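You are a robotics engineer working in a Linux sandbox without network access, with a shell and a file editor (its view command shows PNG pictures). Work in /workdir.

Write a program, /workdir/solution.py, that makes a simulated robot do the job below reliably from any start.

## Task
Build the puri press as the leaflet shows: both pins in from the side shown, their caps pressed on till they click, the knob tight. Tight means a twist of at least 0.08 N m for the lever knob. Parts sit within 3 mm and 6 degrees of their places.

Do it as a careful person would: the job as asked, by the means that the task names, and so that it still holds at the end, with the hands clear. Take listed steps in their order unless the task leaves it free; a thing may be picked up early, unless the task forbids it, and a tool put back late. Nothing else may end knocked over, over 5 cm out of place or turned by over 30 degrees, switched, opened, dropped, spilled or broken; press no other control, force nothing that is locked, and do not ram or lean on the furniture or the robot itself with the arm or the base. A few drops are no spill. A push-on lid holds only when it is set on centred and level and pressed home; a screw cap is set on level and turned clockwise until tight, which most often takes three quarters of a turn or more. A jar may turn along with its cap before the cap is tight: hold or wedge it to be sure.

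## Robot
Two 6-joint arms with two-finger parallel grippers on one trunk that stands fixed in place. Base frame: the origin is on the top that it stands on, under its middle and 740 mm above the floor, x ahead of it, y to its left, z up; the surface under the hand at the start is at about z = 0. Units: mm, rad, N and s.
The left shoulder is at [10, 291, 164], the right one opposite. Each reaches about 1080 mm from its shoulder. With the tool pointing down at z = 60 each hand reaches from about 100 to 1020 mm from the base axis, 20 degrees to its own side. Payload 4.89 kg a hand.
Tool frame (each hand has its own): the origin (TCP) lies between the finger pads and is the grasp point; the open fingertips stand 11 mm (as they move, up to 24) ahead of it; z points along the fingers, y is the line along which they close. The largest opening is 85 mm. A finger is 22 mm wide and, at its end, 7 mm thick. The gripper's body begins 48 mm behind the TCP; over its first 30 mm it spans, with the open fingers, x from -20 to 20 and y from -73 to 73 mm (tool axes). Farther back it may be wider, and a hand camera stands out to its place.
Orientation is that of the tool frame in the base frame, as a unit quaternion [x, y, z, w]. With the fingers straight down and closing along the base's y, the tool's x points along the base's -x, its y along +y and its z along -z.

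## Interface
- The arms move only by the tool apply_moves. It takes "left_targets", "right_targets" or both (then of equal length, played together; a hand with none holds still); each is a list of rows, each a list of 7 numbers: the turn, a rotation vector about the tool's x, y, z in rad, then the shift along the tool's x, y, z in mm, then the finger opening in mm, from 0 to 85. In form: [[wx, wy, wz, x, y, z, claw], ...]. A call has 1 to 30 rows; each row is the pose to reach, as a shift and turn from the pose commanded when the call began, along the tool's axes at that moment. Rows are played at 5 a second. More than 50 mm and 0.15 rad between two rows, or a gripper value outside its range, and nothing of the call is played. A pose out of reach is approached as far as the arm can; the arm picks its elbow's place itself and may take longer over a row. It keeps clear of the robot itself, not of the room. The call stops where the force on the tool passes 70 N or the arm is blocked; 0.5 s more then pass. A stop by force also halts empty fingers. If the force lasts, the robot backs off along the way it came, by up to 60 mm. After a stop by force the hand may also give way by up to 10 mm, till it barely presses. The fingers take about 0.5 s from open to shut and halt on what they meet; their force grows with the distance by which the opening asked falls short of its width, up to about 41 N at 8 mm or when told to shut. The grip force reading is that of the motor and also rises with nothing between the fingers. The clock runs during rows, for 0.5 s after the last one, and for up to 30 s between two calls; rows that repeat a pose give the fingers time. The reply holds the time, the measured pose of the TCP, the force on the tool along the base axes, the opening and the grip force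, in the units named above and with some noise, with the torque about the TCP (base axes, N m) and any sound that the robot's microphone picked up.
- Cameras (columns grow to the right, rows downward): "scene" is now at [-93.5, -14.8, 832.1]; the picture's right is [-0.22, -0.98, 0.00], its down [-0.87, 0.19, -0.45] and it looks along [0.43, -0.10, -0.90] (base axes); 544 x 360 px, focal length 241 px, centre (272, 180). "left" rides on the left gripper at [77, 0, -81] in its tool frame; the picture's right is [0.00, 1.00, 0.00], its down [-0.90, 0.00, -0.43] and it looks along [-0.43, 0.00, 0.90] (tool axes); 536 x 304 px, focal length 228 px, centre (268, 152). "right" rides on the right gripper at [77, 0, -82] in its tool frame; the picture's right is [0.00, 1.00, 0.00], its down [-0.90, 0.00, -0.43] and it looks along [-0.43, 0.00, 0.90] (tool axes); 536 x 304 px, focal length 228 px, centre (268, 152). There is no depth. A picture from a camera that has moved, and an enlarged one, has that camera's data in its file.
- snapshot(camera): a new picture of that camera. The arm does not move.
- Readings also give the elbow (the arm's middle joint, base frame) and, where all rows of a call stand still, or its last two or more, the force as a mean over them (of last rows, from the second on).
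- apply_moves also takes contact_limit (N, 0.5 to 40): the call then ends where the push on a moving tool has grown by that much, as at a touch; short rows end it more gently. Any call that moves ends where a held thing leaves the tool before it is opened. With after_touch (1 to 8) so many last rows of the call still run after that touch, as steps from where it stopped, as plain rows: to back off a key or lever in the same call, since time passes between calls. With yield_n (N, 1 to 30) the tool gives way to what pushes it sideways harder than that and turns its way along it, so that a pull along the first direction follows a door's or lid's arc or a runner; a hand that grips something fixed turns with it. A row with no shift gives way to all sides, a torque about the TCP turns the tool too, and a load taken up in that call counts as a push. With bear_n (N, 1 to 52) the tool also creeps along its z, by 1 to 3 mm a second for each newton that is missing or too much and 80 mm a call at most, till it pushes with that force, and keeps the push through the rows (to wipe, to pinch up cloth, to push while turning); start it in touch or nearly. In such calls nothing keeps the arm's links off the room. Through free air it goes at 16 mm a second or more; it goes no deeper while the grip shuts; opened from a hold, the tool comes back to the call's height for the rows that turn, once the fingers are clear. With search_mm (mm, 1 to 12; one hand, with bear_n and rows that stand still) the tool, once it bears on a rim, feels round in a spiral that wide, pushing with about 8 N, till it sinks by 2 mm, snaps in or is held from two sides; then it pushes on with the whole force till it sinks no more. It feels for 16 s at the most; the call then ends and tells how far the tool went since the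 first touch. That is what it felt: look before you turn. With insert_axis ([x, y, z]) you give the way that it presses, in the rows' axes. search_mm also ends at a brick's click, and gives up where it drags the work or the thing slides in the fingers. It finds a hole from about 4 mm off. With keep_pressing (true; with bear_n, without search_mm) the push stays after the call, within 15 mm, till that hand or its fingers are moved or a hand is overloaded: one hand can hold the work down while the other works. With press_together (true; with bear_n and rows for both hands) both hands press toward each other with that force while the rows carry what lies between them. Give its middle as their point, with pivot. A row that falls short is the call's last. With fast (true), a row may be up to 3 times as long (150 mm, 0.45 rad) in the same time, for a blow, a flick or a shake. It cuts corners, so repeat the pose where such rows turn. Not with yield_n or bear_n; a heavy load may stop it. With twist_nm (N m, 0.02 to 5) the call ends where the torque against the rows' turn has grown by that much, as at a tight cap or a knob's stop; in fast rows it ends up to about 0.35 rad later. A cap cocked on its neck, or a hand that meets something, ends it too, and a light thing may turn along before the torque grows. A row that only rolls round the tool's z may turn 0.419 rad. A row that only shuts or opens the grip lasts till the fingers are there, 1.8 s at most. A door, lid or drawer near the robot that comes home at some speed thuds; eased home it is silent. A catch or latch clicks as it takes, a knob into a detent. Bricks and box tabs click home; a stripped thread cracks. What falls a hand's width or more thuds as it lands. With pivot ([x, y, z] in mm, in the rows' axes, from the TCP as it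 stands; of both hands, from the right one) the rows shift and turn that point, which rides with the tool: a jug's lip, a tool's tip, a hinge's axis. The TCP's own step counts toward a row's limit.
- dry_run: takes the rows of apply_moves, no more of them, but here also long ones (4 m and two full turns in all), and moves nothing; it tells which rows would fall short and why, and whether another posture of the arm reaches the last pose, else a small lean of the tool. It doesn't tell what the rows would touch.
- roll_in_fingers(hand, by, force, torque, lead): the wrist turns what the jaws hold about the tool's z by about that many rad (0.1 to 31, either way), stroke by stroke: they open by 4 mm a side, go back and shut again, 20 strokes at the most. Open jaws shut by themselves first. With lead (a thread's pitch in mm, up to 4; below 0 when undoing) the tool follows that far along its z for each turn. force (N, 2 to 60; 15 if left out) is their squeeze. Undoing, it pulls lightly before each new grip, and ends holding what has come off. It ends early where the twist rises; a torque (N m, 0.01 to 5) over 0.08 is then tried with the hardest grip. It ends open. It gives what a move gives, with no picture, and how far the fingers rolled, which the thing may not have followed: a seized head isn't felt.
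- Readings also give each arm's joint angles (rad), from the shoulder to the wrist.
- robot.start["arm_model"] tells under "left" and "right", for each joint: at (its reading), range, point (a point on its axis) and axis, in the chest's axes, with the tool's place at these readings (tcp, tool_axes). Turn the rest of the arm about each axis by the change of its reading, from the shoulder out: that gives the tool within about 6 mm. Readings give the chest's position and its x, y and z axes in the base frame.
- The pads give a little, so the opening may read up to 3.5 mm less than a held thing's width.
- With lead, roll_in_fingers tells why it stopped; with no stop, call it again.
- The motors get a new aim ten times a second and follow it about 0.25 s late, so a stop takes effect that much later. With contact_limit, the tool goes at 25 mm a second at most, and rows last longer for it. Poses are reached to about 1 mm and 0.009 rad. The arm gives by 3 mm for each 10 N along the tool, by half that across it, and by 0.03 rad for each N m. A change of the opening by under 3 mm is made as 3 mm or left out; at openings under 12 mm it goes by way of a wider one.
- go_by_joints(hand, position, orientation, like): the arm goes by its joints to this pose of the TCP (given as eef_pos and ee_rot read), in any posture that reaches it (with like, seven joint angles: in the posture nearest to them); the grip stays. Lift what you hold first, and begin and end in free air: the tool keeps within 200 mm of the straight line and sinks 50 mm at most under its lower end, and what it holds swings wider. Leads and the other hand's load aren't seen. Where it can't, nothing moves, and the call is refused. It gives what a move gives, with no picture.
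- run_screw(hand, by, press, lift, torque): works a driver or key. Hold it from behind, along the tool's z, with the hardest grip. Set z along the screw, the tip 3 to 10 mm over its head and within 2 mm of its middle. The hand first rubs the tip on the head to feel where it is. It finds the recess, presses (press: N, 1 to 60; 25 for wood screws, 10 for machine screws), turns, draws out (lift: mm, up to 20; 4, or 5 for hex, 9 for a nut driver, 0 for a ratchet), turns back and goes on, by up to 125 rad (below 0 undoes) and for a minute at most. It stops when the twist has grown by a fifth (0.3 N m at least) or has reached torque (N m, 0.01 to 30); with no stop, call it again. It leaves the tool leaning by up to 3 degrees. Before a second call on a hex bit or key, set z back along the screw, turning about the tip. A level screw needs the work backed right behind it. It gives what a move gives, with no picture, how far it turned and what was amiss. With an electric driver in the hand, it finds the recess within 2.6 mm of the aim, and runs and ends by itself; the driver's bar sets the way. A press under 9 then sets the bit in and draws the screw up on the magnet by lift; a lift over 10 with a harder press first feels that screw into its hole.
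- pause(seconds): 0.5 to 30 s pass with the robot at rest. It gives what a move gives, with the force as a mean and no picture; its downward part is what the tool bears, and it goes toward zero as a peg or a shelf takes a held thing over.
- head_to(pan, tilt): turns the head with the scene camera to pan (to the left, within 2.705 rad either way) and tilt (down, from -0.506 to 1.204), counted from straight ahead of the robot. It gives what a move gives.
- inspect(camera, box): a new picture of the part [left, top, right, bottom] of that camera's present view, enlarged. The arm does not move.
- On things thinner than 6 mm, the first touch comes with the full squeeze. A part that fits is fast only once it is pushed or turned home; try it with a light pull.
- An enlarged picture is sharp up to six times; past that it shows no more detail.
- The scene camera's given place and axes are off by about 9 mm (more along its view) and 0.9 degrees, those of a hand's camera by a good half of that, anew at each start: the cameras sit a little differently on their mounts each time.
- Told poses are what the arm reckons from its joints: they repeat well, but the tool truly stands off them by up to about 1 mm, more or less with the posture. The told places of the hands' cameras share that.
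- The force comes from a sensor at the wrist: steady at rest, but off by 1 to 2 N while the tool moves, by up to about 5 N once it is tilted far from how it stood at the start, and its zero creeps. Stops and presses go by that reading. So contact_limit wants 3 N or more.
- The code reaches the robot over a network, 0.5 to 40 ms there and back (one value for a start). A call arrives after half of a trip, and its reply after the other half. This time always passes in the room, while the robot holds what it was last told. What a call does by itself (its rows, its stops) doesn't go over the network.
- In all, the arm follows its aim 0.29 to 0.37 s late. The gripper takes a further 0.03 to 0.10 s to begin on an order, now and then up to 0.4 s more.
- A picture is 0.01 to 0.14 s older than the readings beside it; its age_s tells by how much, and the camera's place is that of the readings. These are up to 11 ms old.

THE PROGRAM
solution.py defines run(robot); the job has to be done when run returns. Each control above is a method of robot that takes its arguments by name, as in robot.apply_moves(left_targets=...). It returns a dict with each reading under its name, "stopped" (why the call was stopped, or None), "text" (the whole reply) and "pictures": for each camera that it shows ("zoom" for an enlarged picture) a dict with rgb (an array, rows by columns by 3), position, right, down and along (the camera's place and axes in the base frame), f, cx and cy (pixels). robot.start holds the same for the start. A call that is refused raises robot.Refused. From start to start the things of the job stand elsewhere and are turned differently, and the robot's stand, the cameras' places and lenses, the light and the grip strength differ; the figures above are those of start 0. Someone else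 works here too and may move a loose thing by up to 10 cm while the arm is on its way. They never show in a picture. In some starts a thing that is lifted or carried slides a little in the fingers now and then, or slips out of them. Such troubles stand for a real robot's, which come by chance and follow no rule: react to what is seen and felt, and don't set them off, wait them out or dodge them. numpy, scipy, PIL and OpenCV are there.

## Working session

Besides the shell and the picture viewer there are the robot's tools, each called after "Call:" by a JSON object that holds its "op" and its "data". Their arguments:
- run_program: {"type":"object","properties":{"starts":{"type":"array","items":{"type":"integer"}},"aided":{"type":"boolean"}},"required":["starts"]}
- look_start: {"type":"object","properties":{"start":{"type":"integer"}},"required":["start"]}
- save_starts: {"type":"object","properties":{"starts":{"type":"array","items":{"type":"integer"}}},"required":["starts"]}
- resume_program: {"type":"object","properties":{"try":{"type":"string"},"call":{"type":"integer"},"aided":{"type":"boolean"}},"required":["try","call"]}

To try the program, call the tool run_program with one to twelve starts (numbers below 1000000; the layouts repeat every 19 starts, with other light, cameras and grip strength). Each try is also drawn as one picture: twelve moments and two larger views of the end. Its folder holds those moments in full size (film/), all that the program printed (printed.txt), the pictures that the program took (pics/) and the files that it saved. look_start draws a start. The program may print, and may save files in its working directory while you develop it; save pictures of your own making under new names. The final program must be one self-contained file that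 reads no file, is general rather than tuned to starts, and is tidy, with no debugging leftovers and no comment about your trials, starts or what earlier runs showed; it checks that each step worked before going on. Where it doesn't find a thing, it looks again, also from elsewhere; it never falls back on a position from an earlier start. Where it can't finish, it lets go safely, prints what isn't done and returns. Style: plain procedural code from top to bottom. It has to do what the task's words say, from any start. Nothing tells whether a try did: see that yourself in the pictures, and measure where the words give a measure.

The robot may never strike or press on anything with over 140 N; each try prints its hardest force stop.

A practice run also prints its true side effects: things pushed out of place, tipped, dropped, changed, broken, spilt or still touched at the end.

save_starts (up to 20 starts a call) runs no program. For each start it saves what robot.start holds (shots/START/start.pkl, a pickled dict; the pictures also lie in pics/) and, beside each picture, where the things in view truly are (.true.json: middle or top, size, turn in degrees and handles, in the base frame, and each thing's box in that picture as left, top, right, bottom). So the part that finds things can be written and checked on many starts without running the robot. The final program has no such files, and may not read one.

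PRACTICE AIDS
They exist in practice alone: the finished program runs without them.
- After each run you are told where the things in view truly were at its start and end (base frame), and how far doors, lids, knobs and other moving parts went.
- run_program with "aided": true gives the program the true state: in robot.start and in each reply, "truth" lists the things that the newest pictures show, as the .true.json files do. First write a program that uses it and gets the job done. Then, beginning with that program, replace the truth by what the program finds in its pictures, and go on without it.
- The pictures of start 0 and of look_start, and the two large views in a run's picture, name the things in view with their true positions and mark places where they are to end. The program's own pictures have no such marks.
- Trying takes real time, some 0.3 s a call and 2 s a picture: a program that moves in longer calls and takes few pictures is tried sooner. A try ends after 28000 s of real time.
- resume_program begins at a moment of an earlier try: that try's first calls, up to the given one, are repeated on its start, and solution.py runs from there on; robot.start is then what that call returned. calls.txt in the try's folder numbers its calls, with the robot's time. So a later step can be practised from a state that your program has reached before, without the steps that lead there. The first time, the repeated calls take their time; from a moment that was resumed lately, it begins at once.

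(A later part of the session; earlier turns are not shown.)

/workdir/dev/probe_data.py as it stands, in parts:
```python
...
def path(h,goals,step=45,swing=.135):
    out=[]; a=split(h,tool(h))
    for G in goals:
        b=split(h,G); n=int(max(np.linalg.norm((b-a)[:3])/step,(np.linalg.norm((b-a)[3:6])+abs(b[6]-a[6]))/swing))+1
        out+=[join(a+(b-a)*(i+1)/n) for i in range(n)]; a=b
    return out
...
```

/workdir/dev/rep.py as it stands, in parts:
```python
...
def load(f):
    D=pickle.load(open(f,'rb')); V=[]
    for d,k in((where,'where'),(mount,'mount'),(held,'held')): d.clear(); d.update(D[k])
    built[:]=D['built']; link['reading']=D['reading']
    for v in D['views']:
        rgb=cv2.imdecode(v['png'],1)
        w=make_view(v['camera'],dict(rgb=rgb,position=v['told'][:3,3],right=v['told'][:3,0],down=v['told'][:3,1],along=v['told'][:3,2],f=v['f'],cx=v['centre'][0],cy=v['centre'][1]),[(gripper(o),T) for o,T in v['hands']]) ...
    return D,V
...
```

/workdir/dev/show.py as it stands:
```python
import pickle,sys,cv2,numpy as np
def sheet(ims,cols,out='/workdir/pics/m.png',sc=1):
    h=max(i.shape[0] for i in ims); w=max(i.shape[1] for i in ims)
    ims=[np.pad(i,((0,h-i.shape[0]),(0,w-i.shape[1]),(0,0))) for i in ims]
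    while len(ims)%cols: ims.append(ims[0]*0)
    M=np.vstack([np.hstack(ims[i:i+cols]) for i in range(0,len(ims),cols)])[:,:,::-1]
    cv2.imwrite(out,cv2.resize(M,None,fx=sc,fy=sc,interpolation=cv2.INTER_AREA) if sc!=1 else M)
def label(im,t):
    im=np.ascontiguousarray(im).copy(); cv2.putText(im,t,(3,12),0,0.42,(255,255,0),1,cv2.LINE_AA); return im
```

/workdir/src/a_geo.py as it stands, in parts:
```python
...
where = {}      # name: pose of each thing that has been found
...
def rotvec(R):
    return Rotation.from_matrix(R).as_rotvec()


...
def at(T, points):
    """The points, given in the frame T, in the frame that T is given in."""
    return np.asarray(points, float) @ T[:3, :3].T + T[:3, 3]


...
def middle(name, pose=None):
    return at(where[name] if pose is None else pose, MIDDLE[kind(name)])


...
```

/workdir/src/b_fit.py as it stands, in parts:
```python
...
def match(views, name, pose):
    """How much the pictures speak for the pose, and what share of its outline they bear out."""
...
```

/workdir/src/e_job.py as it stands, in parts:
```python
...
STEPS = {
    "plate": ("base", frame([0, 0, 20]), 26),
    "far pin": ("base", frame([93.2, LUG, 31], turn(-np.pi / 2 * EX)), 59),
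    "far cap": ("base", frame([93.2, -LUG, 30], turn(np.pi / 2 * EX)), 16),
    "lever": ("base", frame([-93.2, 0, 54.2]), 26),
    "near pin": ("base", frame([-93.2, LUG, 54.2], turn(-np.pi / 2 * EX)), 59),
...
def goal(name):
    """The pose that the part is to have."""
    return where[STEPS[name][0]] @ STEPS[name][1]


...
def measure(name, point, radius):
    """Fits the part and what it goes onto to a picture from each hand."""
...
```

```bash
cd /workdir && cat src/z_dev.py; cat dev/lg.sh; ls runs/046_start310005
```

```text
# ================================================================ development wrappers
import time as _time, pickle as _pickle
np.set_printoptions(precision=2, suppress=True, linewidth=200)
_D = dict(n=0, t0=_time.time(), truth={}, depth=0, dry=0, keep=[])
def _log(*a):
    with open('log.txt', 'a') as f:
        print(f"{link.get('reading',{}).get('clock',0):6.1f} {_time.time()-_D['t0']:5.0f}", '  '*_D['depth'], *a, file=f)
def _ps(n, T):
    return 'None' if T is None else f"{middle(n,T).round(1)} z{T[:3,2].round(2)} yaw{np.degrees(np.arctan2(T[1,0],T[0,0])):.1f}"
def _draw(views, poses, txt):
    ims = []
    for view in views[-3:]:
        im = np.ascontiguousarray(view['raw']).copy()
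        for n, T in poses.items():
            if T is None: continue
            P, uv, ac, rim = traced(view, n, T); fr = unhidden(view, n, at(T, P))
            for p, k in zip(uv[fr], rim[fr]): cv2.circle(im, (int(p[0]*16-8), int(p[1]*16-8)), 9, (0,255,0) if k else (255,0,255), -1, cv2.LINE_AA, 4)
        cv2.putText(im, f"{_D['n']} {view['camera']} {txt}", (3, 12), 0, 0.42, (255,255,0), 1, cv2.LINE_AA)
        ims.append(cv2.resize(im, (536, 304)))
    cv2.imwrite(f"d{_D['n']:03d}.jpg", np.hstack(ims)[:, :, ::-1], [1, 88]); _D['n'] += 1
    return f"d{_D['n']-1:03d}"
def _wrap(name, before=None, after=None):
    f = globals()[name]
    def g(*a, **k):
        if before: _log(name, before(*a, **k)); _D['depth'] += 1
        try: r = f(*a, **k)
        except Setback as e:
            _log('!!', name, e); raise
        finally:
            if before: _D['depth'] -= 1
        if after:
            t = after(r, *a, **k)
            if t is not None: _log('<' + name, t)
        return r
    globals()[name] = g
def _mv(r, camera, picture, hands):
    r['hs'] = [(round(opening(h)), tool(h)) for h in SIDE]; r['raw'] = picture['rgb']; _D['keep'].append(r); del _D['keep'][:-8]
    for v in _D['keep'][:-3]: v['maps'].clear()
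def _note(r, reply):
    odd = [f"{k}: {str(v)[:150]}" for k, v in reply.items() if 'reach' in k or k == 'heard']
    if r or odd: return f"{str(r)[:110]} {odd} FL{force('left')} FR{force('right')}"
def _meas(r, name, point, radius):
    V = _D['keep'][-2:]; ns = [STEPS[name][0], name]
    T = inv(goal(name)) @ where[name]
    s = f"{name} rel {T[:3,3]} rot {rotvec(T[:3,:3]) if kind(name) not in ROUND else T[:3,2]} base {where['base'][:3,3]} {np.degrees(rotvec(where['base'][:3,:3])[2]):.2f} sh {np.array([[match([v],n,where[n])[1] for v in V] for n in ns]).ravel()} off {np.abs([v['off'][:3] for v in V]).max():.2f}"
    if name in ('plate', 'lever'): s += f" mid {at(inv(goal(name)), middle(name))[1]:.1f}"
    if name in held:
        D = held[name]['pose'] @ inv(held[name]['grip']['pose']); s += f" inhand {(held[name]['pose']-held[name]['grip']['pose'])[:3,3]} {rotvec(D[:3,:3])[1]:.3f}"
    return s + ' ' + _draw(V, {n: where[n] for n in ns}, 'measure ' + name)
def _ident(r, views, name, point, reach):
    return f"{name} {r} {_ps(name, where.get(name))} sh {np.array([match([v],name,where[name])[1] for v in views]) if name in where else ''} " + _draw(views, {name: where.get(name)}, 'identify ' + name)
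def _stock(r, veer):
    V = _D['keep'][-3:]
    return _draw(V, where, 'stock') + ''.join(f"\n        {n} {_ps(n,T)} {match(V,n,T)[1]:.2f}" for n, T in where.items())
def _dry(r, *a): _D['dry'] += 1
def _tp(T): return None if T is None else f"{T[:3,3].round()} z{T[:3,2].round(2)} x{T[:3,0].round(2)}"
import copy as _copy
def _dumping(name, count):
    f = globals()[name]
    def g(*a, **k):
        state = _copy.deepcopy(dict(where=where, mount=mount, held=held, built=built, reading={k: v for k, v in link['reading'].items() if k[:4] in ('left', 'righ')}))
        try: return f(*a, **k)
        finally:
            V = a[0] if name == 'identify' else _D['keep'][-count:]
            state.update(call=name, args=a[1:] if name == 'identify' else a, views=[dict(camera=v['camera'], told=v['told'], f=v['f'], centre=v['centre'], png=cv2.imencode('.jpg', v['raw'], [1, 97])[1], hands=v['hs']) for v in V])
            _pickle.dump(state, open(f"s{_D['n']:03d}.pkl", 'wb'))
    globals()[name] = g
_dumping('measure', 2); _dumping('identify', 0); _dumping('take_stock', 3)
_measure = measure
def measure(name, point, radius):
    try: return _measure(name, point, radius)
    except Setback:
        _log('measure failed', _draw(_D['keep'][-2:], {n: where[n] for n in (STEPS[name][0], name)}, 'FAILED ' + name)); raise
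_wrap('settle', after=lambda r, h, g: f"{h} {(tool(h)-g)[:3,3]} {norm((tool(h)-g)[:3,:3]):.3f}")
_wrap('make_view', after=_mv); _wrap('take_note', after=_note); _wrap('measure', after=_meas); _wrap('identify', after=_ident)
_wrap('take_stock', after=_stock); _wrap('reaches', after=_dry)
_wrap('calibrate', before=lambda a: a, after=lambda r, a: f"{_ps('base', where['base'])} L{mount['left']} R{mount['right']} sh {np.array([match([v],'base',where['base'])[1] for v in _D['keep'][-7:]])}")
_wrap('build', before=lambda n, a: f'{n.upper()} {a}')
_wrap('lookout', after=lambda r, h, *a: f"{h} {_tp(tool(h))} dry {_D['dry']}")
_wrap('plan_pick', after=lambda r, n: f"{r[0]} {_tp(r[2])} rest {_tp(r[3])} dry {_D['dry']}")
_wrap('pick_up', after=lambda r, h, *a: f"opening {opening(h)} grip {link['reading'][h+'_grasp_force']} F{force(h)}")
_wrap('lift', before=lambda h, n, e: f"{n} empty {e} now {force(h)}")
_wrap('survey', after=lambda r, a: f"base {where['base'][:3,3]} {np.degrees(rotvec(where['base'][:3,:3])[2]):.2f} sh {np.array([match([v],'base',where['base'])[1] for v in _D['keep'][-2:]])} " + _draw(_D['keep'][-2:], {'base': where['base']}, 'survey'))
_wrap('feel', after=lambda r, h, *a: f"{h} short {r:.1f} F{force(h)}")
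_wrap('lower', after=lambda r, h, *a: f"{h} height {r:.1f} F{force(h)}")
_wrap('brace', after=lambda r, h, *a: f"{h} {_tp(tool(h))} dry {_D['dry']}")
_wrap('squeeze', after=lambda r, n: f"{n in fast} FL{force('left')} FR{force('right')}")
_wrap('put_down', before=lambda n, T: n); _wrap('line_up', before=lambda n, a: n); _wrap('check', before=lambda n, a: n); _wrap('true_up', before=lambda a: a); _wrap('hand_over', before=lambda n: n)
_wrap('overview', before=lambda *a: a)
_run = run
def run(robot):
    try: _run(robot)
    except Exception:
        import traceback; _log(traceback.format_exc()); raise
    _log('end')
#!/bin/bash
# lg.sh run pattern-to-drop
grep -v -e '<lookout' -e 'the force on the tool' /workdir/runs/$1/log.txt | sed -e 's/  */ /g' -e 's/\[ /[/g' | cut -c1-${2:-200}
calls.txt
d000.jpg
d001.jpg
d002.jpg
d003.jpg
d004.jpg
d005.jpg
d006.jpg
d007.jpg
d008.jpg
d009.jpg
d010.jpg
d011.jpg
d012.jpg
d013.jpg
d014.jpg
d015.jpg
d016.jpg
d017.jpg
d018.jpg
d019.jpg
d020.jpg
d021.jpg
d022.jpg
d023.jpg
d024.jpg
d025.jpg
d026.jpg
d027.jpg
d028.jpg
d029.jpg
d030.jpg
d031.jpg
d032.jpg
d033.jpg
d034.jpg
d035.jpg
d036.jpg
d037.jpg
d038.jpg
d039.jpg
d040.jpg
d041.jpg
d042.jpg
d043.jpg
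d044.jpg
d045.jpg
d046.jpg
d047.jpg
d048.jpg
d049.jpg
d050.jpg
d051.jpg
d052.jpg
d053.jpg
d054.jpg
d055.jpg
d056.jpg
d057.jpg
film
film.png
log.txt
pics
printed.txt
s000.pkl
s001.pkl
s002.pkl
s003.pkl
s005.pkl
s006.pkl
s007.pkl
s009.pkl
s010.pkl
s011.pkl
s012.pkl
s013.pkl
s014.pkl
s015.pkl
s016.pkl
s017.pkl
s018.pkl
s019.pkl
s020.pkl
s021.pkl
s022.pkl
s023.pkl
s024.pkl
s025.pkl
s026.pkl
s028.pkl
s029.pkl
s030.pkl
s031.pkl
s032.pkl
s033.pkl
s034.pkl
s035.pkl
s036.pkl
s037.pkl
s038.pkl
s039.pkl
s040.pkl
s041.pkl
s042.pkl
s043.pkl
s044.pkl
s045.pkl
s047.pkl
s048.pkl
s049.pkl
s050.pkl
s051.pkl
s053.pkl
s054.pkl
s056.pkl
s057.pkl
solution.py
```

```bash
cd /workdir && for r in 046_start310005 046_start310006 046_start310007 046_start310008 046_start310010 046_start310011; do echo "== $r"; cat runs/$r/printed.txt | head -20; dev/lg.sh $r 230 | awk '/build KNOB/{p=1} p' | grep -v -e '<settle' -e '<identify' -e '<plan_pick' -e lift -e '<pick_up' | tail -32; done
```

```text
== 046_start310005
Setback: the plate isn't where it was.
Setback: the plate slipped out of the fingers.
Setback: the lever sat askew.
The press is built.
 634.3 1658 build KNOB 0
 652.8 1692 <survey base [282.17 -3.98 11.44] -1.13 sh [0.52 0.46] d046
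 679.0 1743 <feel right short 0.0 F[0.2 0.5 0.2]
 684.5 1756 line_up knob
 692.2 1779 <measure knob rel [0.73 -0.76 50.67] rot [0.01 -0. 1. ] base [282.17 -3.98 11.44] -1.13 sh [0.74 0.62 0.86 0.76] off 0.60 inhand [0.58 -0.81 -0.62] 0.001 d049
 695.4 1787 <measure knob rel [0.59 0.53 16.57] rot [-0. 0. 1.] base [282.17 -3.98 11.44] -1.13 sh [0.8 0.64 0.86 0.78] off 0.56 inhand [0.7 -0.83 -0.9 ] 0.006 d050
 700.2 1798 <feel right short 7.8 F[0.2 0.1 1.1]
 700.2 1798 <lower right height 7.8 F[0.2 0.1 1.1]
 866.7 2143 <take_note the twist at the wrist rose to the torque asked for [] FL[-0.6 0.8 0. ] FR[0.1 0.6 0.1]
 871.5 2151 check knob
 871.5 2154 <measure knob rel [-0.7 -1.76 -1.57] rot [-0.01 -0.02 1. ] base [282.17 -3.98 11.44] -1.13 sh [0.77 0.27 0.84 0.85] off 0.55 d051
 871.5 2154 true_up 0
 890.9 2184 <survey base [279.77 -2.16 10.91] -4.87 sh [0.54 0.48] d052
 890.9 2188 <measure plate rel [0.08 -0.24 0.35] rot [0. -0. -0.] base [279.66 -2.14 10.58] -4.84 sh [0.6 0.61 0.73 0.65] off 0.44 mid -0.2 d053
 890.9 2193 <measure lever rel [-0.02 9.74 2.47] rot [0.09 0.01 -0.04] base [279.67 -2.02 10.56] -4.86 sh [0.63 0.59 0.36 0.32] off 0.46 mid 6.2 d054
 908.3 2213 <feel left short 0.0 F[-0.6 -0.2 -0.7]
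 913.4 2225 <feel left short 2.7 F[0.5 1.4 -0.6]
 916.4 2230 !! true_up the lever sat askew
 916.4 2230 true_up 1
 930.9 2255 <survey base [279.43 -0.27 10.83] -7.44 sh [0.53 0.52] d055
 930.9 2259 <measure plate rel [0.24 -0.49 0.4 ] rot [-0. 0. -0.] base [279.48 -0.36 10.72] -7.40 sh [0.64 0.64 0.7 0.67] off 0.45 mid -0.5 d056
 930.9 2263 <measure lever rel [0.06 -0.83 0.07] rot [0.01 -0. 0.02] base [279.54 -0.31 10.81] -7.38 sh [0.64 0.63 0.7 0.8 ] off 0.43 mid 0.9 d057
 941.9 2275 end
== 046_start310006
Setback: the fingers didn't get down to the lever.
Setback: the lever slipped out of the fingers.
Setback: the lever doesn't sit right.
Setback: the lever sat askew.
The press is built.
 865.9 2221 build KNOB 0
 885.0 2251 <survey base [230.85 48.02 11.27] 1.46 sh [0.48 0.34] d056
 910.6 2290 <feel right short 0.0 F[-0.1 0.4 1.3]
 916.9 2302 line_up knob
 923.8 2321 <measure knob rel [-0.54 0.93 51.66] rot [-0. -0.01 1. ] base [230.85 48.02 11.27] 1.46 sh [0.67 0.64 0.72 0.64] off 0.55 inhand [0.41 0.77 -0.52] -0.002 d059
 927.1 2330 <measure knob rel [-0.06 0.8 16.91] rot [0. -0.01 1. ] base [230.85 48.02 11.27] 1.46 sh [0.78 0.65 0.8 0.7 ] off 0.42 inhand [0.34 1.14 -0.34] 0.001 d060
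 930.5 2338 <feel right short 8.0 F[0.4 0.5 1.3]
 930.5 2338 <lower right height 8.0 F[0.4 0.5 1.3]
1097.4 2644 <take_note the twist at the wrist rose to the torque asked for [] FL[1.1 0. 0.8] FR[0.2 0.3 0.5]
1099.0 2647 check knob
1099.0 2649 <measure knob rel [-0.59 -0.07 0.08] rot [-0.01 -0.01 1. ] base [230.85 48.02 11.27] 1.46 sh [0.65 0.38 0.85 0.75] off 0.44 d061
1099.0 2649 true_up 0
1118.9 2681 <survey base [230.16 48.31 11.03] 1.44 sh [0.53 0.35] d062
1118.9 2685 <measure plate rel [-0.35 -0.19 0.43] rot [0. -0. -0.] base [229.96 48.7 10.59] 1.54 sh [0.6 0.44 0.7 0.57] off 0.53 mid -0.2 d063
1118.9 2690 <measure lever rel [-1.41 -0.83 -0.06] rot [0.01 -0. -0.01] base [229.95 48.59 10.51] 1.68 sh [0.61 0.45 0.75 0.66] off 0.57 mid -2.1 d064
1136.7 2711 <feel left short 0.0 F[-0.6 -0.4 1.4]
1139.3 2718 <feel left short 0.0 F[-1.6 -1. 1.3]
1142.4 2722 !! true_up the lever sat askew
1142.4 2722 true_up 1
1156.5 2747 <survey base [230.14 47.96 10.55] 1.65 sh [0.52 0.46] d065
1156.5 2751 <measure plate rel [-0.2 -0.15 0.37] rot [0. -0. -0.] base [230.11 48.15 10.64] 1.59 sh [0.57 0.5 0.71 0.61] off 0.39 mid -0.2 d066
1156.5 2756 <measure lever rel [-0.03 -0.3 -0.2 ] rot [-0. -0.01 0.01] base [230.15 48.19 10.52] 1.64 sh [0.57 0.51 0.78 0.77] off 0.38 mid 0.2 d067
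1168.2 2768 end
== 046_start310007
Setback: the plate slipped out of the fingers.
Setback: the near pin caught on its way in.
The press is built.
 617.7 1680 build KNOB 0
 636.7 1715 <survey base [332.78 -100.46 12.29] 0.26 sh [0.59 0.6 ] d047
 661.6 1762 <feel right short 0.0 F[0.5 0.7 -0.1]
 667.0 1773 line_up knob
 673.5 1790 <measure knob rel [0.67 -0.35 52.01] rot [0.01 -0.01 1. ] base [332.78 -100.46 12.29] 0.26 sh [0.67 0.69 0.82 0.79] off 0.29 inhand [0.13 -0.66 -1.21] 0.004 d050
 676.9 1799 <measure knob rel [-0.19 -0.17 16.64] rot [0. -0. 1.] base [332.78 -100.46 12.29] 0.26 sh [0.71 0.66 0.8 0.75] off 0.22 inhand [0.18 -0.45 -1.01] 0.004 d051
 679.4 1805 <feel right short 7.3 F[0.6 0.3 0.2]
 679.4 1805 <lower right height 7.3 F[0.6 0.3 0.2]
 845.5 2140 <take_note the twist at the wrist rose to the torque asked for [] FL[1.4 1.2 0.1] FR[-0.1 0.2 -0.8]
 847.1 2143 check knob
 847.1 2146 <measure knob rel [0.02 0.12 -0.18] rot [-0.01 -0.01 1. ] base [332.78 -100.46 12.29] 0.26 sh [0.74 0.57 0.86 0.88] off 0.28 d052
 847.1 2146 true_up 0
 865.0 2173 <survey base [332.55 -100.34 12.06] -0.18 sh [0.64 0.61] d053
 865.0 2177 <measure plate rel [0.06 -0.32 0.17] rot [0. -0. 0.] base [332.39 -100.25 11.76] -0.18 sh [0.63 0.62 0.76 0.68] off 0.18 mid -0.3 d054
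 865.0 2181 <measure lever rel [-1.12 -0.72 0.16] rot [0.03 -0. 0. ] base [332.43 -100.36 11.83] -0.18 sh [0.65 0.58 0.74 0.85] off 0.13 mid -0.5 d055
 875.6 2192 end
== 046_start310008
The press is built.
 503.1 1473 build KNOB 0
 522.8 1507 <survey base [282.57 -0.32 10.64] -0.41 sh [0.51 0.48] d038
 548.8 1560 <feel right short 0.0 F[-0.1 0.1 -0.1]
 553.3 1571 line_up knob
 560.2 1593 <measure knob rel [-0.34 0.15 51.32] rot [0.01 -0.01 1. ] base [282.57 -0.32 10.64] -0.41 sh [0.71 0.67 0.75 0.75] off 0.19 inhand [0. 0.41 0.47] -0.005 d041
 563.3 1604 <measure knob rel [0.34 0.54 16.35] rot [0. 0. 1.] base [282.57 -0.32 10.64] -0.41 sh [0.78 0.67 0.81 0.72] off 0.14 inhand [-0.05 0.64 0.78] 0.001 d042
 566.9 1614 <feel right short 7.9 F[-0.3 -0.3 0.9]
 566.9 1614 <lower right height 7.9 F[-0.3 -0.3 0.9]
 737.2 2019 <take_note the twist at the wrist rose to the torque asked for [] FL[0.3 0.2 0.5] FR[-0.3 0.3 -0.3]
 740.2 2026 check knob
 740.2 2029 <measure knob rel [-0.11 0.08 0.11] rot [-0.01 -0.02 1. ] base [282.57 -0.32 10.64] -0.41 sh [0.78 0.43 0.88 0.87] off 0.33 d043
 740.2 2029 true_up 0
 759.8 2067 <survey base [282.44 -0.11 10.22] -0.13 sh [0.56 0.56] d044
 759.8 2072 <measure plate rel [0.07 -0.41 0.02] rot [0. 0. 0.01] base [282.32 -0.05 9.77] -0.08 sh [0.66 0.65 0.82 0.64] off 0.25 mid -0.4 d045
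 759.8 2076 <measure lever rel [-1.52 -0.91 -0.24] rot [0.01 0. 0. ] base [282.47 -0.23 10.12] -0.07 sh [0.67 0.65 0.84 0.81] off 0.44 mid -0.5 d046
 771.1 2088 end
== 046_start310010
Setback: the far cap doesn't sit right.
Setback: the knob isn't where it was.
Setback: the lever sat askew.
The press is built.
 719.1 1926 <take_stock d049
 leaflet [412.6 -58.6 8.3] z[0. 0. 1.] yaw0.2 0.71
 base [230.2 -54.5 32.4] z[0. 0. 1.] yaw0.6 0.60
 lever [240.3 -54. 67.7] z[0.02 0.02 1. ] yaw0.6 0.64
 plate [231. -54.9 40.3] z[-0. -0. 1.] yaw0.9 0.68
 far pin [323.2 -42.3 42.5] z[-0.01 1. -0.01] yaw99.5 0.39
 near pin [137.1 -43.5 66. ] z[-0.01 1. -0. ] yaw31.8 0.31
 knob [239.1 163.5 31.5] z[0. 0. 1.] yaw29.7 0.77
 far cap [323.7 -84. 42.7] z[-0.01 -1. -0.03] yaw-0.4 0.62
 near cap [137.4 -86.1 66.4] z[0.04 -1. 0.05] yaw99.8 0.66
 733.0 1951 <survey base [230.08 -54.71 12.17] 0.60 sh [0.61 0.61] d050
 758.9 1994 <feel left short 0.0 F[-1. 0.9 0.7]
 764.4 2007 line_up knob
 771.8 2028 <measure knob rel [-1.32 -1.77 49.16] rot [0.01 0.01 1. ] base [230.08 -54.71 12.17] 0.60 sh [0.75 0.66 0.84 0.76] off 0.33 inhand [-0.55 -1.03 -0.69] -0.005 d053
 775.0 2035 <measure knob rel [0.3 -0.39 17.56] rot [0.01 -0.01 1. ] base [230.08 -54.71 12.17] 0.60 sh [0.77 0.71 0.83 0.8 ] off 0.21 inhand [-0.41 -1.13 -0.68] 0.002 d054
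 779.8 2042 <feel left short 7.5 F[0.1 0. 1.5]
 779.8 2042 <lower left height 7.5 F[0.1 0. 1.5]
 946.4 2367 <take_note the twist at the wrist rose to the torque asked for [] FL[-0.6 1. 0.5] FR[0.9 -0.7 -0.6]
 950.9 2375 check knob
 954.8 2385 <measure knob rel [-0.1 0.66 -0.24] rot [-0. -0.02 1. ] base [230.08 -54.71 12.17] 0.60 sh [0.88 0.75 0.57 0.9 ] off 0.16 d055
 954.8 2385 true_up 0
 971.1 2413 <survey base [230.07 -54.67 12.06] 0.57 sh [0.59 0.6 ] d056
 971.1 2418 <measure plate rel [0.24 -0.62 0.1 ] rot [-0. -0. -0.] base [230.06 -54.62 11.91] 0.59 sh [0.68 0.65 0.77 0.63] off 0.32 mid -0.6 d057
 971.1 2422 <measure lever rel [0.19 -0.64 0.16] rot [0.01 0. -0.02] base [230.02 -54.54 11.88] 0.53 sh [0.65 0.65 0.76 0.73] off 0.45 mid -2.8 d058
 987.2 2441 <feel left short 0.0 F[-0.1 0.9 1. ]
 992.2 2447 <feel left short 0.0 F[-0.4 0.2 0.6]
 995.3 2451 !! true_up the lever sat askew
 995.3 2451 true_up 1
1010.3 2477 <survey base [230.04 -54.59 11.88] 0.61 sh [0.55 0.65] d059
1010.3 2481 <measure plate rel [0.34 -0.7 0.03] rot [-0. -0. -0.] base [230. -54.6 11.68] 0.61 sh [0.62 0.61 0.81 0.65] off 0.37 mid -0.7 d060
1010.3 2485 <measure lever rel [-0.56 -0.89 0.16] rot [0. 0. -0.] base [230.09 -54.54 11.77] 0.60 sh [0.65 0.63 0.82 0.8 ] off 0.38 mid -0.9 d061
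1021.5 2498 end
== 046_start310011
Setback: the lever caught on its way in.
Setback: the knob slipped out of the fingers.
Setback: the lever sat askew.
The press is built.
 609.2 1728 <take_stock d046
 leaflet [459.2 -45.5 7.6] z[0. 0. 1.] yaw-0.3 0.79
 base [282.5 -2.2 33. ] z[0. 0. 1.] yaw-0.3 0.53
 lever [291.1 -2.3 68.1] z[0. -0.03 1. ] yaw-0.9 0.65
 plate [283. -2.9 41. ] z[-0. -0.01 1. ] yaw-0.2 0.66
 far pin [375.8 9.5 43.5] z[-0.01 1. -0.02] yaw82.8 0.31
 near pin [189.1 10. 66.7] z[0.01 1. -0. ] yaw40.7 0.29
 far cap [375.5 -33.1 43.5] z[-0. -1. 0.05] yaw87.7 0.60
 near cap [189.3 -32.2 66.5] z[-0.01 -1. 0.03] yaw84.1 0.53
 knob [302.9 -273.5 31.2] z[-0.03 0.03 1. ] yaw21.9 0.68
 625.7 1760 <survey base [282.48 -2.18 12.61] -0.23 sh [0.36 0.51] d047
 652.1 1807 <feel right short 0.0 F[-0.7 0. -0.4]
 658.6 1823 line_up knob
 665.9 1845 <measure knob rel [-1.22 1.53 51.28] rot [0. -0. 1.] base [282.48 -2.18 12.61] -0.23 sh [0.52 0.65 0.48 0.84] off 0.51 inhand [0.22 -0.98 0.08] -0.008 d050
 669.0 1854 <measure knob rel [0.59 0.29 16.68] rot [-0. -0.01 1. ] base [282.48 -2.18 12.61] -0.23 sh [0.7 0.7 0.66 0.82] off 0.78 inhand [-0.26 -1.31 0.22] -0.010 d051
 673.7 1866 <feel right short 7.4 F[-0.2 0.8 -0.2]
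 673.7 1866 <lower right height 7.4 F[-0.2 0.8 -0.2]
 843.1 2217 <take_note the twist at the wrist rose to the torque asked for [] FL[-1.4 -0.1 0.2] FR[-0.8 0.2 -0.4]
 847.6 2225 check knob
 852.1 2234 <measure knob rel [-0.05 0.24 0.3 ] rot [0. 0.03 1. ] base [282.48 -2.18 12.61] -0.23 sh [0.74 0.83 0.81 0.89] off 0.73 d052
 852.1 2234 true_up 0
 868.3 2264 <survey base [282.63 -2.4 12.33] -0.12 sh [0.38 0.4 ] d053
 868.3 2269 <measure plate rel [0.29 -0.76 -0.13] rot [0.01 0. 0.01] base [282.67 -2.31 12.18] -0.16 sh [0.59 0.59 0.73 0.68] off 0.68 mid -0.8 d054
 868.3 2274 <measure lever rel [-0.99 -0.86 0.08] rot [0.05 0. -0.02] base [282.73 -2.33 12.29] -0.11 sh [0.57 0.6 0.7 0.75] off 0.70 mid -2.8 d055
 885.0 2295 <feel left short 0.0 F[0.1 -0.8 0.2]
 890.1 2308 <feel left short 0.0 F[-1.8 -0.7 -0.6]
 893.2 2313 !! true_up the lever sat askew
 893.2 2313 true_up 1
 907.3 2340 <survey base [282.52 -2.36 12.35] -0.24 sh [0.32 0.45] d056
 907.3 2344 <measure plate rel [0.31 -0.63 0.17] rot [0.01 -0. -0.01] base [282.37 -2.32 11.81] -0.24 sh [0.56 0.65 0.69 0.68] off 0.69 mid -0.7 d057
 907.3 2348 <measure lever rel [0.51 -1.28 0.29] rot [0.03 -0. 0. ] base [282.65 -2.67 12.14] -0.26 sh [0.55 0.57 0.66 0.75] off 0.56 mid -1.0 d058
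 918.2 2361 end
```

```bash
cd /workdir && cat dev/stack.py; dev/lg.sh 046_start310005 200 | grep -e '<survey' -e '<measure' -e squeeze -e build | cut -c1-190 | tail -42; python dev/stack.py 046_start310005 1 46 50 51 52 54
```

```text
import sys,cv2,numpy as np,glob
d=glob.glob('/workdir/runs/'+sys.argv[1])[0]; cols=int(sys.argv[2]); ims=[cv2.imread(f'{d}/d{int(n):03d}.jpg') for n in sys.argv[3:]]
w=max(i.shape[1] for i in ims); ims=[np.pad(i,((0,0),(0,w-i.shape[1]),(0,0))) for i in ims]
while len(ims)%cols: ims.append(ims[0]*0)
cv2.imwrite('/workdir/pics/m.png',np.vstack([np.hstack(ims[i:i+cols]) for i in range(0,len(ims),cols)]))
 262.3 700 <measure plate rel [0.37 -0.65 25.05] rot [0. -0. -0.] base [282.91 -0.85 11.58] 0.11 sh [0.51 0.63 0.74 0.73] off 0.32 mid -0.7 inhand [-0.06 0.86 0.23] -0.008 d012
 270.1 720 <measure plate rel [0.29 -0.07 -0.29] rot [-0. -0. -0.] base [282.97 -0.86 11.72] 0.08 sh [0.59 0.65 0.67 0.79] off 0.19 mid -0.0 inhand [0.13 0.89 -0.07] -0.009 d013
 274.0 733 <measure plate rel [0.43 -0.18 0.33] rot [-0. -0. -0.] base [282.33 -1.1 11.02] 0.10 sh [0.69 0.64 0.78 0.73] off 0.70 mid -0.2 d014
 274.0 733 build FAR PIN 0
 316.4 826 <measure far pin rel [0.18 -50.07 3.78] rot [0.01 0. 1. ] base [282.63 -1.26 11.33] 0.28 sh [0.55 0.6 0.69 0.72] off 0.35 inhand [-0.21 0.66 -0.22] 0.000 d017
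 323.1 847 <measure far pin rel [-0.43 0.27 59.67] rot [-0.01 -0.01 1. ] base [282.77 -0.95 11.57] 0.05 sh [0.46 0.63 0.72 0.79] off 0.27 inhand [-0.06 0.75 -0.18] 0.004 d018
 328.5 862 <measure far pin rel [0.04 -0.09 40.01] rot [0. -0. 1.] base [282.78 -1.29 11.83] 0.25 sh [0.48 0.65 0.68 0.63] off 0.20 inhand [-0.1 1.01 -0.33] -0.001 d019
 333.9 877 <measure far pin rel [0.67 0.92 5.2 ] rot [0. 0.02 1. ] base [282.78 -0.95 12. ] 0.07 sh [0.53 0.67 0.54 0.43] off 0.19 inhand [-0.14 1.37 -0.16] -0.020 d020
 339.9 892 <measure far pin rel [0.09 0.59 5.52] rot [-0.02 0.01 1. ] base [282.29 -1.38 11.98] 0.02 sh [0.65 0.63 0.75 0.58] off 0.48 d021
 339.9 892 build FAR CAP 0
 382.2 991 <measure far cap rel [0.55 50.3 -0.1 ] rot [0. -0.04 1. ] base [281.79 -1.22 11.51] 0.13 sh [0.6 0.62 0.65 0.67] off 0.48 inhand [-0.34 -0.69 -1.14] -0.035 d024
 387.3 1008 <measure far cap rel [0.52 -0.2 16.42] rot [-0. -0. 1.] base [281.61 -1.15 11.72] 0.19 sh [0.6 0.52 0.66 0.69] off 0.16 inhand [-0.62 -0.7 -1.04] -0.039 d025
 410.9 1099 <squeeze True FL[0.7 14.4 2.1] FR[-0.6 -8.3 3.4]
 423.1 1134 <measure far cap rel [0.13 0.87 1.25] rot [0.02 -0.04 1. ] base [282.17 -3.49 11.86] -2.30 sh [0.54 0.61 0.82 0.66] off 0.41 d026
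 423.1 1134 build LEVER 0
 442.9 1173 <survey base [282.62 -2.95 11.45] -2.41 sh [0.47 0.42] d027
 481.1 1254 <measure lever rel [0.36 -0.13 50.02] rot [-0.01 0.01 0. ] base [282.47 -2.9 11.84] -2.52 sh [0.69 0.73 0.79 0.63] off 0.21 mid 0.1 inhand [0.59 -0.65 -1.13] 0.009 d030
 483.6 1263 <measure lever rel [0.76 -0.09 25.52] rot [-0. -0. 0.] base [282.19 -2.54 12.43] -2.41 sh [0.73 0.55 0.78 0.65] off 0.26 mid 0.1 inhand [0.82 -0.81 -1.26] 0.007 d031
 490.6 1284 <measure lever rel [0.73 -0.07 0.13] rot [-0. -0. -0.] base [282.33 -2.59 12.31] -2.41 sh [0.74 0.59 0.78 0.57] off 0.31 mid -0.2 inhand [0.32 -0.67 -1.14] 0.005 d032
 494.6 1295 <measure lever rel [0.66 0. 0.06] rot [-0.01 0. 0. ] base [282.86 -2.65 11.45] -2.42 sh [0.67 0.65 0.76 0.65] off 0.61 mid 0.1 d033
 494.6 1295 build NEAR PIN 0
 535.2 1393 <measure near pin rel [1.27 -49.76 5.12] rot [-0. -0.02 1. ] base [283.08 -2.59 11.42] -2.42 sh [0.5 0.61 0.76 0.72] off 0.41 inhand [0.63 0.42 -0.09] 0.023 d036
 541.2 1411 <measure near pin rel [-0.06 0.19 59.4 ] rot [0. 0. 1.] base [283.08 -3.07 11.62] -2.57 sh [0.37 0.71 0.66 0.67] off 0.68 inhand [0.47 0.43 -0.08] 0.013 d037
 545.5 1425 <measure near pin rel [0.72 0.09 39.94] rot [0. -0.01 1. ] base [283.25 -2.59 11.77] -2.36 sh [0.51 0.66 0.7 0.43] off 0.44 inhand [0.6 0.69 -0.08] 0.020 d038
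 550.6 1441 <measure near pin rel [0.33 -0.86 4.66] rot [-0. -0.01 1. ] base [283.26 -2.42 11.73] -2.27 sh [0.48 0.61 0.52 0.59] off 0.36 inhand [0.69 0.5 -0.53] 0.024 d039
 554.9 1454 <measure near pin rel [0.01 0.78 4.43] rot [0.02 0.02 1. ] base [282.99 -2.35 12.29] -2.25 sh [0.72 0.68 0.69 0.74] off 0.72 d040
 554.9 1454 build NEAR CAP 0
 593.9 1534 <measure near cap rel [1.71 53.12 -1.03] rot [0.01 0. 1. ] base [282.89 -2.95 11.49] -2.37 sh [0.7 0.67 0.69 0.76] off 0.35 inhand [-0.65 -0.53 -1.18] 0.002 d043
 599.2 1549 <measure near cap rel [0.56 0.28 16.81] rot [0.01 -0. 1. ] base [282.48 -2.82 11.69] -2.45 sh [0.7 0.53 0.69 0.65] off 0.26 inhand [-0.65 -0.14 -1.23] 0.000 d044
 621.2 1625 <squeeze True FL[0.4 9.3 1.4] FR[-0.4 -5.3 3.3]
 634.3 1658 <measure near cap rel [0.09 0.05 0.99] rot [0.01 0.02 1. ] base [282.47 -4.09 11.93] -1.21 sh [0.69 0.72 0.76 0.73] off 0.48 d045
 634.3 1658 build KNOB 0
 652.8 1692 <survey base [282.17 -3.98 11.44] -1.13 sh [0.52 0.46] d046
 692.2 1779 <measure knob rel [0.73 -0.76 50.67] rot [0.01 -0. 1. ] base [282.17 -3.98 11.44] -1.13 sh [0.74 0.62 0.86 0.76] off 0.60 inhand [0.58 -0.81 -0.62] 0.001 d049
 695.4 1787 <measure knob rel [0.59 0.53 16.57] rot [-0. 0. 1.] base [282.17 -3.98 11.44] -1.13 sh [0.8 0.64 0.86 0.78] off 0.56 inhand [0.7 -0.83 -0.9 ] 0.006 d050
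 871.5 2154 <measure knob rel [-0.7 -1.76 -1.57] rot [-0.01 -0.02 1. ] base [282.17 -3.98 11.44] -1.13 sh [0.77 0.27 0.84 0.85] off 0.55 d051
 890.9 2184 <survey base [279.77 -2.16 10.91] -4.87 sh [0.54 0.48] d052
 890.9 2188 <measure plate rel [0.08 -0.24 0.35] rot [0. -0. -0.] base [279.66 -2.14 10.58] -4.84 sh [0.6 0.61 0.73 0.65] off 0.44 mid -0.2 d053
 890.9 2193 <measure lever rel [-0.02 9.74 2.47] rot [0.09 0.01 -0.04] base [279.67 -2.02 10.56] -4.86 sh [0.63 0.59 0.36 0.32] off 0.46 mid 6.2 d054
 930.9 2255 <survey base [279.43 -0.27 10.83] -7.44 sh [0.53 0.52] d055
 930.9 2259 <measure plate rel [0.24 -0.49 0.4 ] rot [-0. 0. -0.] base [279.48 -0.36 10.72] -7.40 sh [0.64 0.64 0.7 0.67] off 0.45 mid -0.5 d056
 930.9 2263 <measure lever rel [0.06 -0.83 0.07] rot [0.01 -0. 0.02] base [279.54 -0.31 10.81] -7.38 sh [0.64 0.63 0.7 0.8 ] off 0.43 mid 0.9 d057
```

View /workdir/pics/m.png

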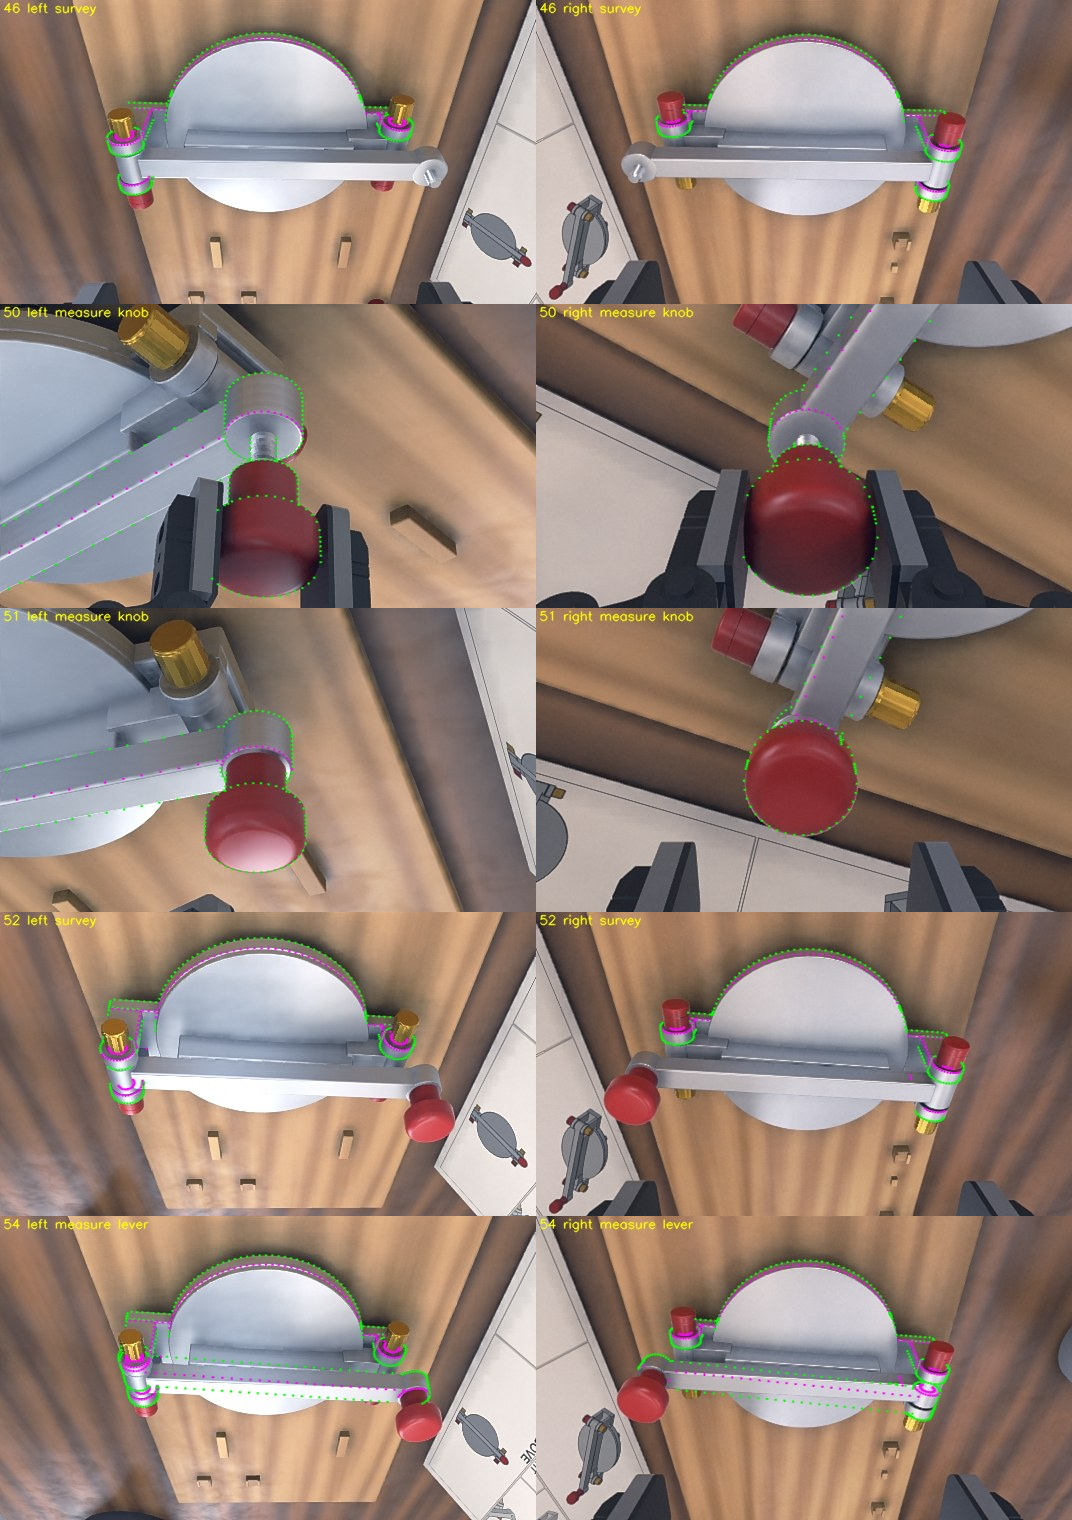

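View /workdir/runs/046_start310005/film.png

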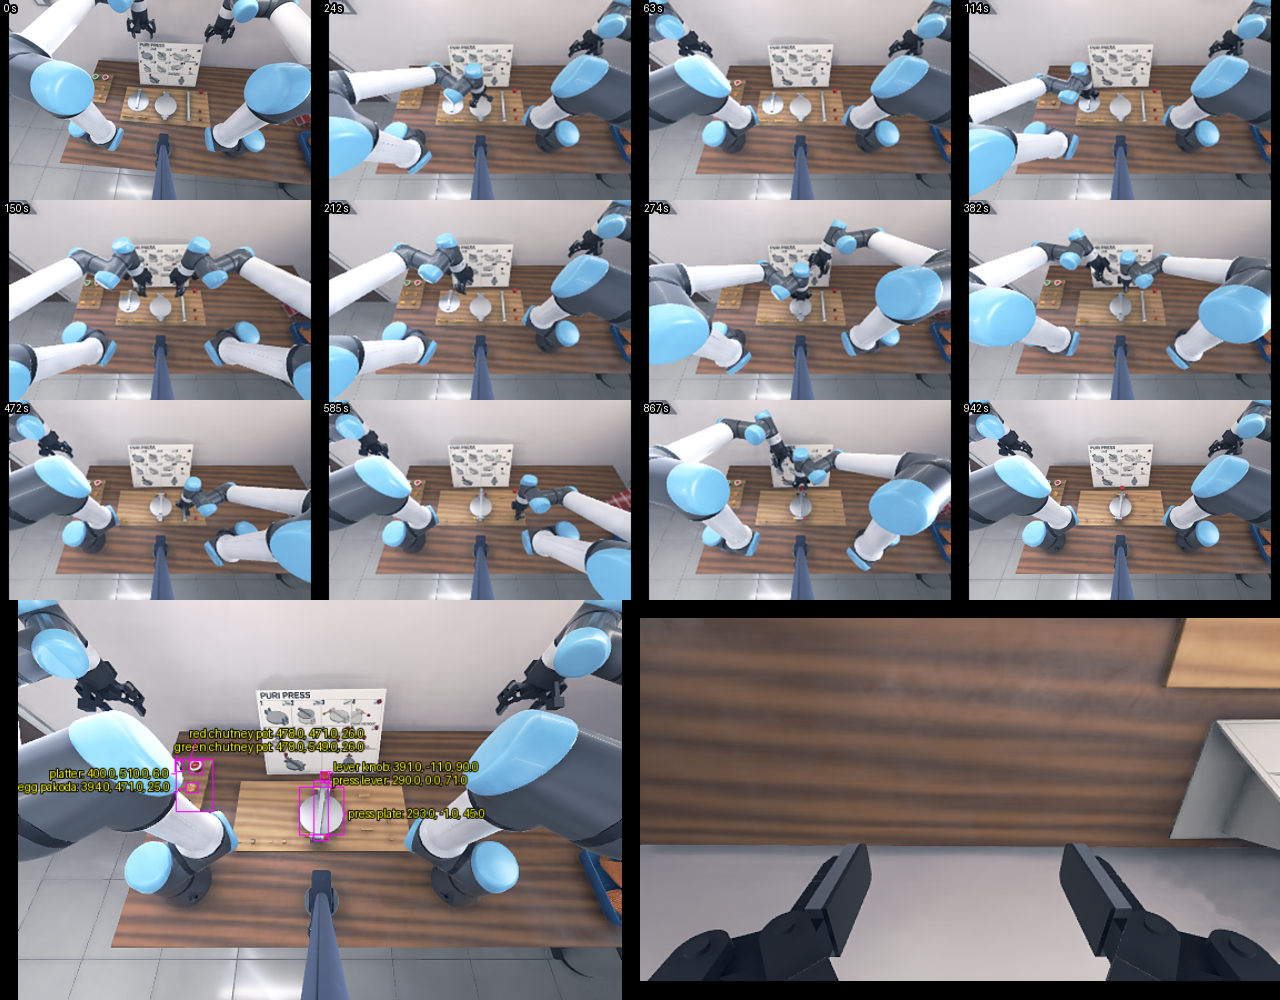

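```bash
cd /workdir && ls runs/046_start310005/film; grep -n "roll_in" runs/046_start310005/calls.txt; tail -3 runs/046_start310005/calls.txt
```

```text
00_0s.png
01_24s.png
02_63s.png
03_114s.png
04_150s.png
05_212s.png
06_274s.png
07_382s.png
08_472s.png
09_585s.png
10_867s.png
11_942s.png
542:542 758.2 s roll_in_fingers
543:543 821.0 s roll_in_fingers
544:544 866.7 s roll_in_fingers
597 938.0 s apply_moves
598 938.0 s dry_run
599 941.9 s apply_moves
```

```bash
cd /workdir && cat dev/rep.py dev/sub.py
```

```text
import sys,time,pickle,glob; sys.path.insert(0,'/workdir/dev')
from show import sheet,label
exec(''.join(open(f).read() for f in sorted(glob.glob('/workdir/src/[a-e]_*.py'))))
np.set_printoptions(precision=2,suppress=True,linewidth=160)
def load(f):
    D=pickle.load(open(f,'rb')); V=[]
    for d,k in((where,'where'),(mount,'mount'),(held,'held')): d.clear(); d.update(D[k])
    built[:]=D['built']; link['reading']=D['reading']
    for v in D['views']:
        rgb=cv2.imdecode(v['png'],1)
        w=make_view(v['camera'],dict(rgb=rgb,position=v['told'][:3,3],right=v['told'][:3,0],down=v['told'][:3,1],along=v['told'][:3,2],f=v['f'],cx=v['centre'][0],cy=v['centre'][1]),[(gripper(o),T) for o,T in v['hands']]); w['raw']=rgb; V.append(w)
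    return D,V
def draw(view,poses,txt='',sc=1):
    im=cv2.resize(view['raw'],None,fx=sc,fy=sc,interpolation=cv2.INTER_CUBIC)
    for n,T in poses.items():
        P,uv,ac,rim=traced(view,n,T); fr=unhidden(view,n,at(T,P))
        for p,k in zip(uv[fr],rim[fr]): cv2.circle(im,(int(p[0]*sc*16-8),int(p[1]*sc*16-8)),10,(0,255,0) if k else (255,0,255),-1,cv2.LINE_AA,4)
    return label(im,txt)
def ps(n,T):
    return 'None' if T is None else f"{middle(n,T).round(1)} z{T[:3,2].round(2)} yaw{np.degrees(np.arctan2(T[1,0],T[0,0])):.1f}"
def sub(f,a,b):
    f='/workdir/src/'+{'A':'a_geo','B':'b_fit','C':'c_move','D':'d_find','E':'e_job','Z':'z_dev'}[f]+'.py'
    s=open(f).read(); assert s.count(a)==1,(f,s.count(a),a); open(f,'w').write(s.replace(a,b))
def func(f,name,new):
    """replace a whole top-level function"""
    import re
    f='/workdir/src/'+{'A':'a_geo','B':'b_fit','C':'c_move','D':'d_find','E':'e_job','Z':'z_dev'}[f]+'.py'
    s=open(f).read(); i=s.index(f'\ndef {name}(')+1; m=re.compile(r'\n\n\n(?=\S)').search(s,i); j=m.start() if m else len(s.rstrip('\n'))
    open(f,'w').write(s[:i]+new.strip('\n')+s[j:])
```

```bash
cd /workdir && cat > dev/t_true.py <<'EOF'
exec(open('/workdir/dev/rep.py').read())
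import os
for run in sorted(glob.glob('/workdir/runs/046_*')):
    for f in sorted(glob.glob(run+'/s*.pkl'))[-8:]:
        D,V=load(f)
        if D['call']!='measure' or D['args'][0]!='lever' or D['args'][2]!=120: continue
        for reset in (0,1):
            D,V=load(f)
            it=iter(V)
            look=lambda *a: next(it)
            if reset:
                for n in list(STEPS)[1:]: where[n]=goal(n)
            try:
                measure(*D['args'])
                T=inv(goal('lever'))@where['lever']
                print(os.path.basename(run),f[-8:],reset,T[:3,3],rotvec(T[:3,:3]),'mid',at(inv(goal('lever')),middle('lever'))[1].round(1),[round(match([v],'lever',where['lever'])[1],2) for v in V])
            except Setback as e: print(run,f[-8:],reset,e)
EOF
python dev/t_true.py
```

```text
046_start310005 s054.pkl 0 [0.27 9.25 3.2 ] [ 0.1   0.01 -0.03] mid 5.9 [np.float64(0.37), np.float64(0.29)]
046_start310005 s054.pkl 1 [ 0.03 -1.44  1.15] [ 0.02 -0.    0.02] mid 0.2 [np.float64(0.42), np.float64(0.66)]
046_start310005 s057.pkl 0 [ 0.08 -0.82  0.06] [ 0.01 -0.    0.02] mid 0.9 [np.float64(0.7), np.float64(0.79)]
046_start310005 s057.pkl 1 [ 0.06 -0.8   0.07] [ 0.01 -0.    0.02] mid 0.9 [np.float64(0.73), np.float64(0.78)]
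046_start310006 s064.pkl 0 [-1.42 -0.91 -0.08] [ 0.01 -0.   -0.01] mid -2.1 [np.float64(0.74), np.float64(0.65)]
046_start310006 s064.pkl 1 [-1.51 -0.88 -0.03] [ 0.02 -0.   -0.01] mid -2.1 [np.float64(0.73), np.float64(0.66)]
046_start310006 s067.pkl 0 [ 0.01 -0.31 -0.13] [-0.   -0.01  0.01] mid 0.2 [np.float64(0.77), np.float64(0.76)]
046_start310006 s067.pkl 1 [ 0.05 -0.25 -0.08] [ 0. -0.  0.] mid 0.2 [np.float64(0.77), np.float64(0.76)]
046_start310007 s055.pkl 0 [-1.12 -0.72  0.13] [ 0.02 -0.    0.  ] mid -0.5 [np.float64(0.74), np.float64(0.85)]
046_start310007 s055.pkl 1 [-1.11 -0.71  0.2 ] [ 0.02 -0.    0.  ] mid -0.5 [np.float64(0.75), np.float64(0.84)]
046_start310008 s046.pkl 0 [-1.53 -0.93 -0.23] [0.01 0.   0.  ] mid -0.5 [np.float64(0.82), np.float64(0.81)]
046_start310008 s046.pkl 1 [-1.56 -0.98 -0.23] [ 0.01 -0.    0.  ] mid -0.5 [np.float64(0.82), np.float64(0.81)]
046_start310010 s058.pkl 0 [ 0.16 -0.65  0.13] [ 0.01  0.   -0.02] mid -2.8 [np.float64(0.76), np.float64(0.72)]
046_start310010 s058.pkl 1 [ 0.17 -0.66  0.16] [ 0.01 -0.   -0.02] mid -2.8 [np.float64(0.78), np.float64(0.71)]
046_start310010 s061.pkl 0 [-0.59 -0.9   0.14] [ 0.  0. -0.] mid -0.9 [np.float64(0.81), np.float64(0.8)]
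046_start310010 s061.pkl 1 [-0.56 -0.9   0.2 ] [0. 0. 0.] mid -0.9 [np.float64(0.82), np.float64(0.78)]
046_start310011 s055.pkl 0 [-1.   -0.84  0.14] [ 0.05  0.   -0.02] mid -2.8 [np.float64(0.68), np.float64(0.74)]
046_start310011 s055.pkl 1 [-0.98 -0.82  0.17] [ 0.05  0.   -0.02] mid -2.8 [np.float64(0.71), np.float64(0.74)]
046_start310011 s058.pkl 0 [ 0.49 -1.25  0.2 ] [ 0.03 -0.    0.  ] mid -1.0 [np.float64(0.64), np.float64(0.74)]
046_start310011 s058.pkl 1 [ 0.46 -1.22  0.25] [ 0.03 -0.    0.  ] mid -1.0 [np.float64(0.65), np.float64(0.72)]
```

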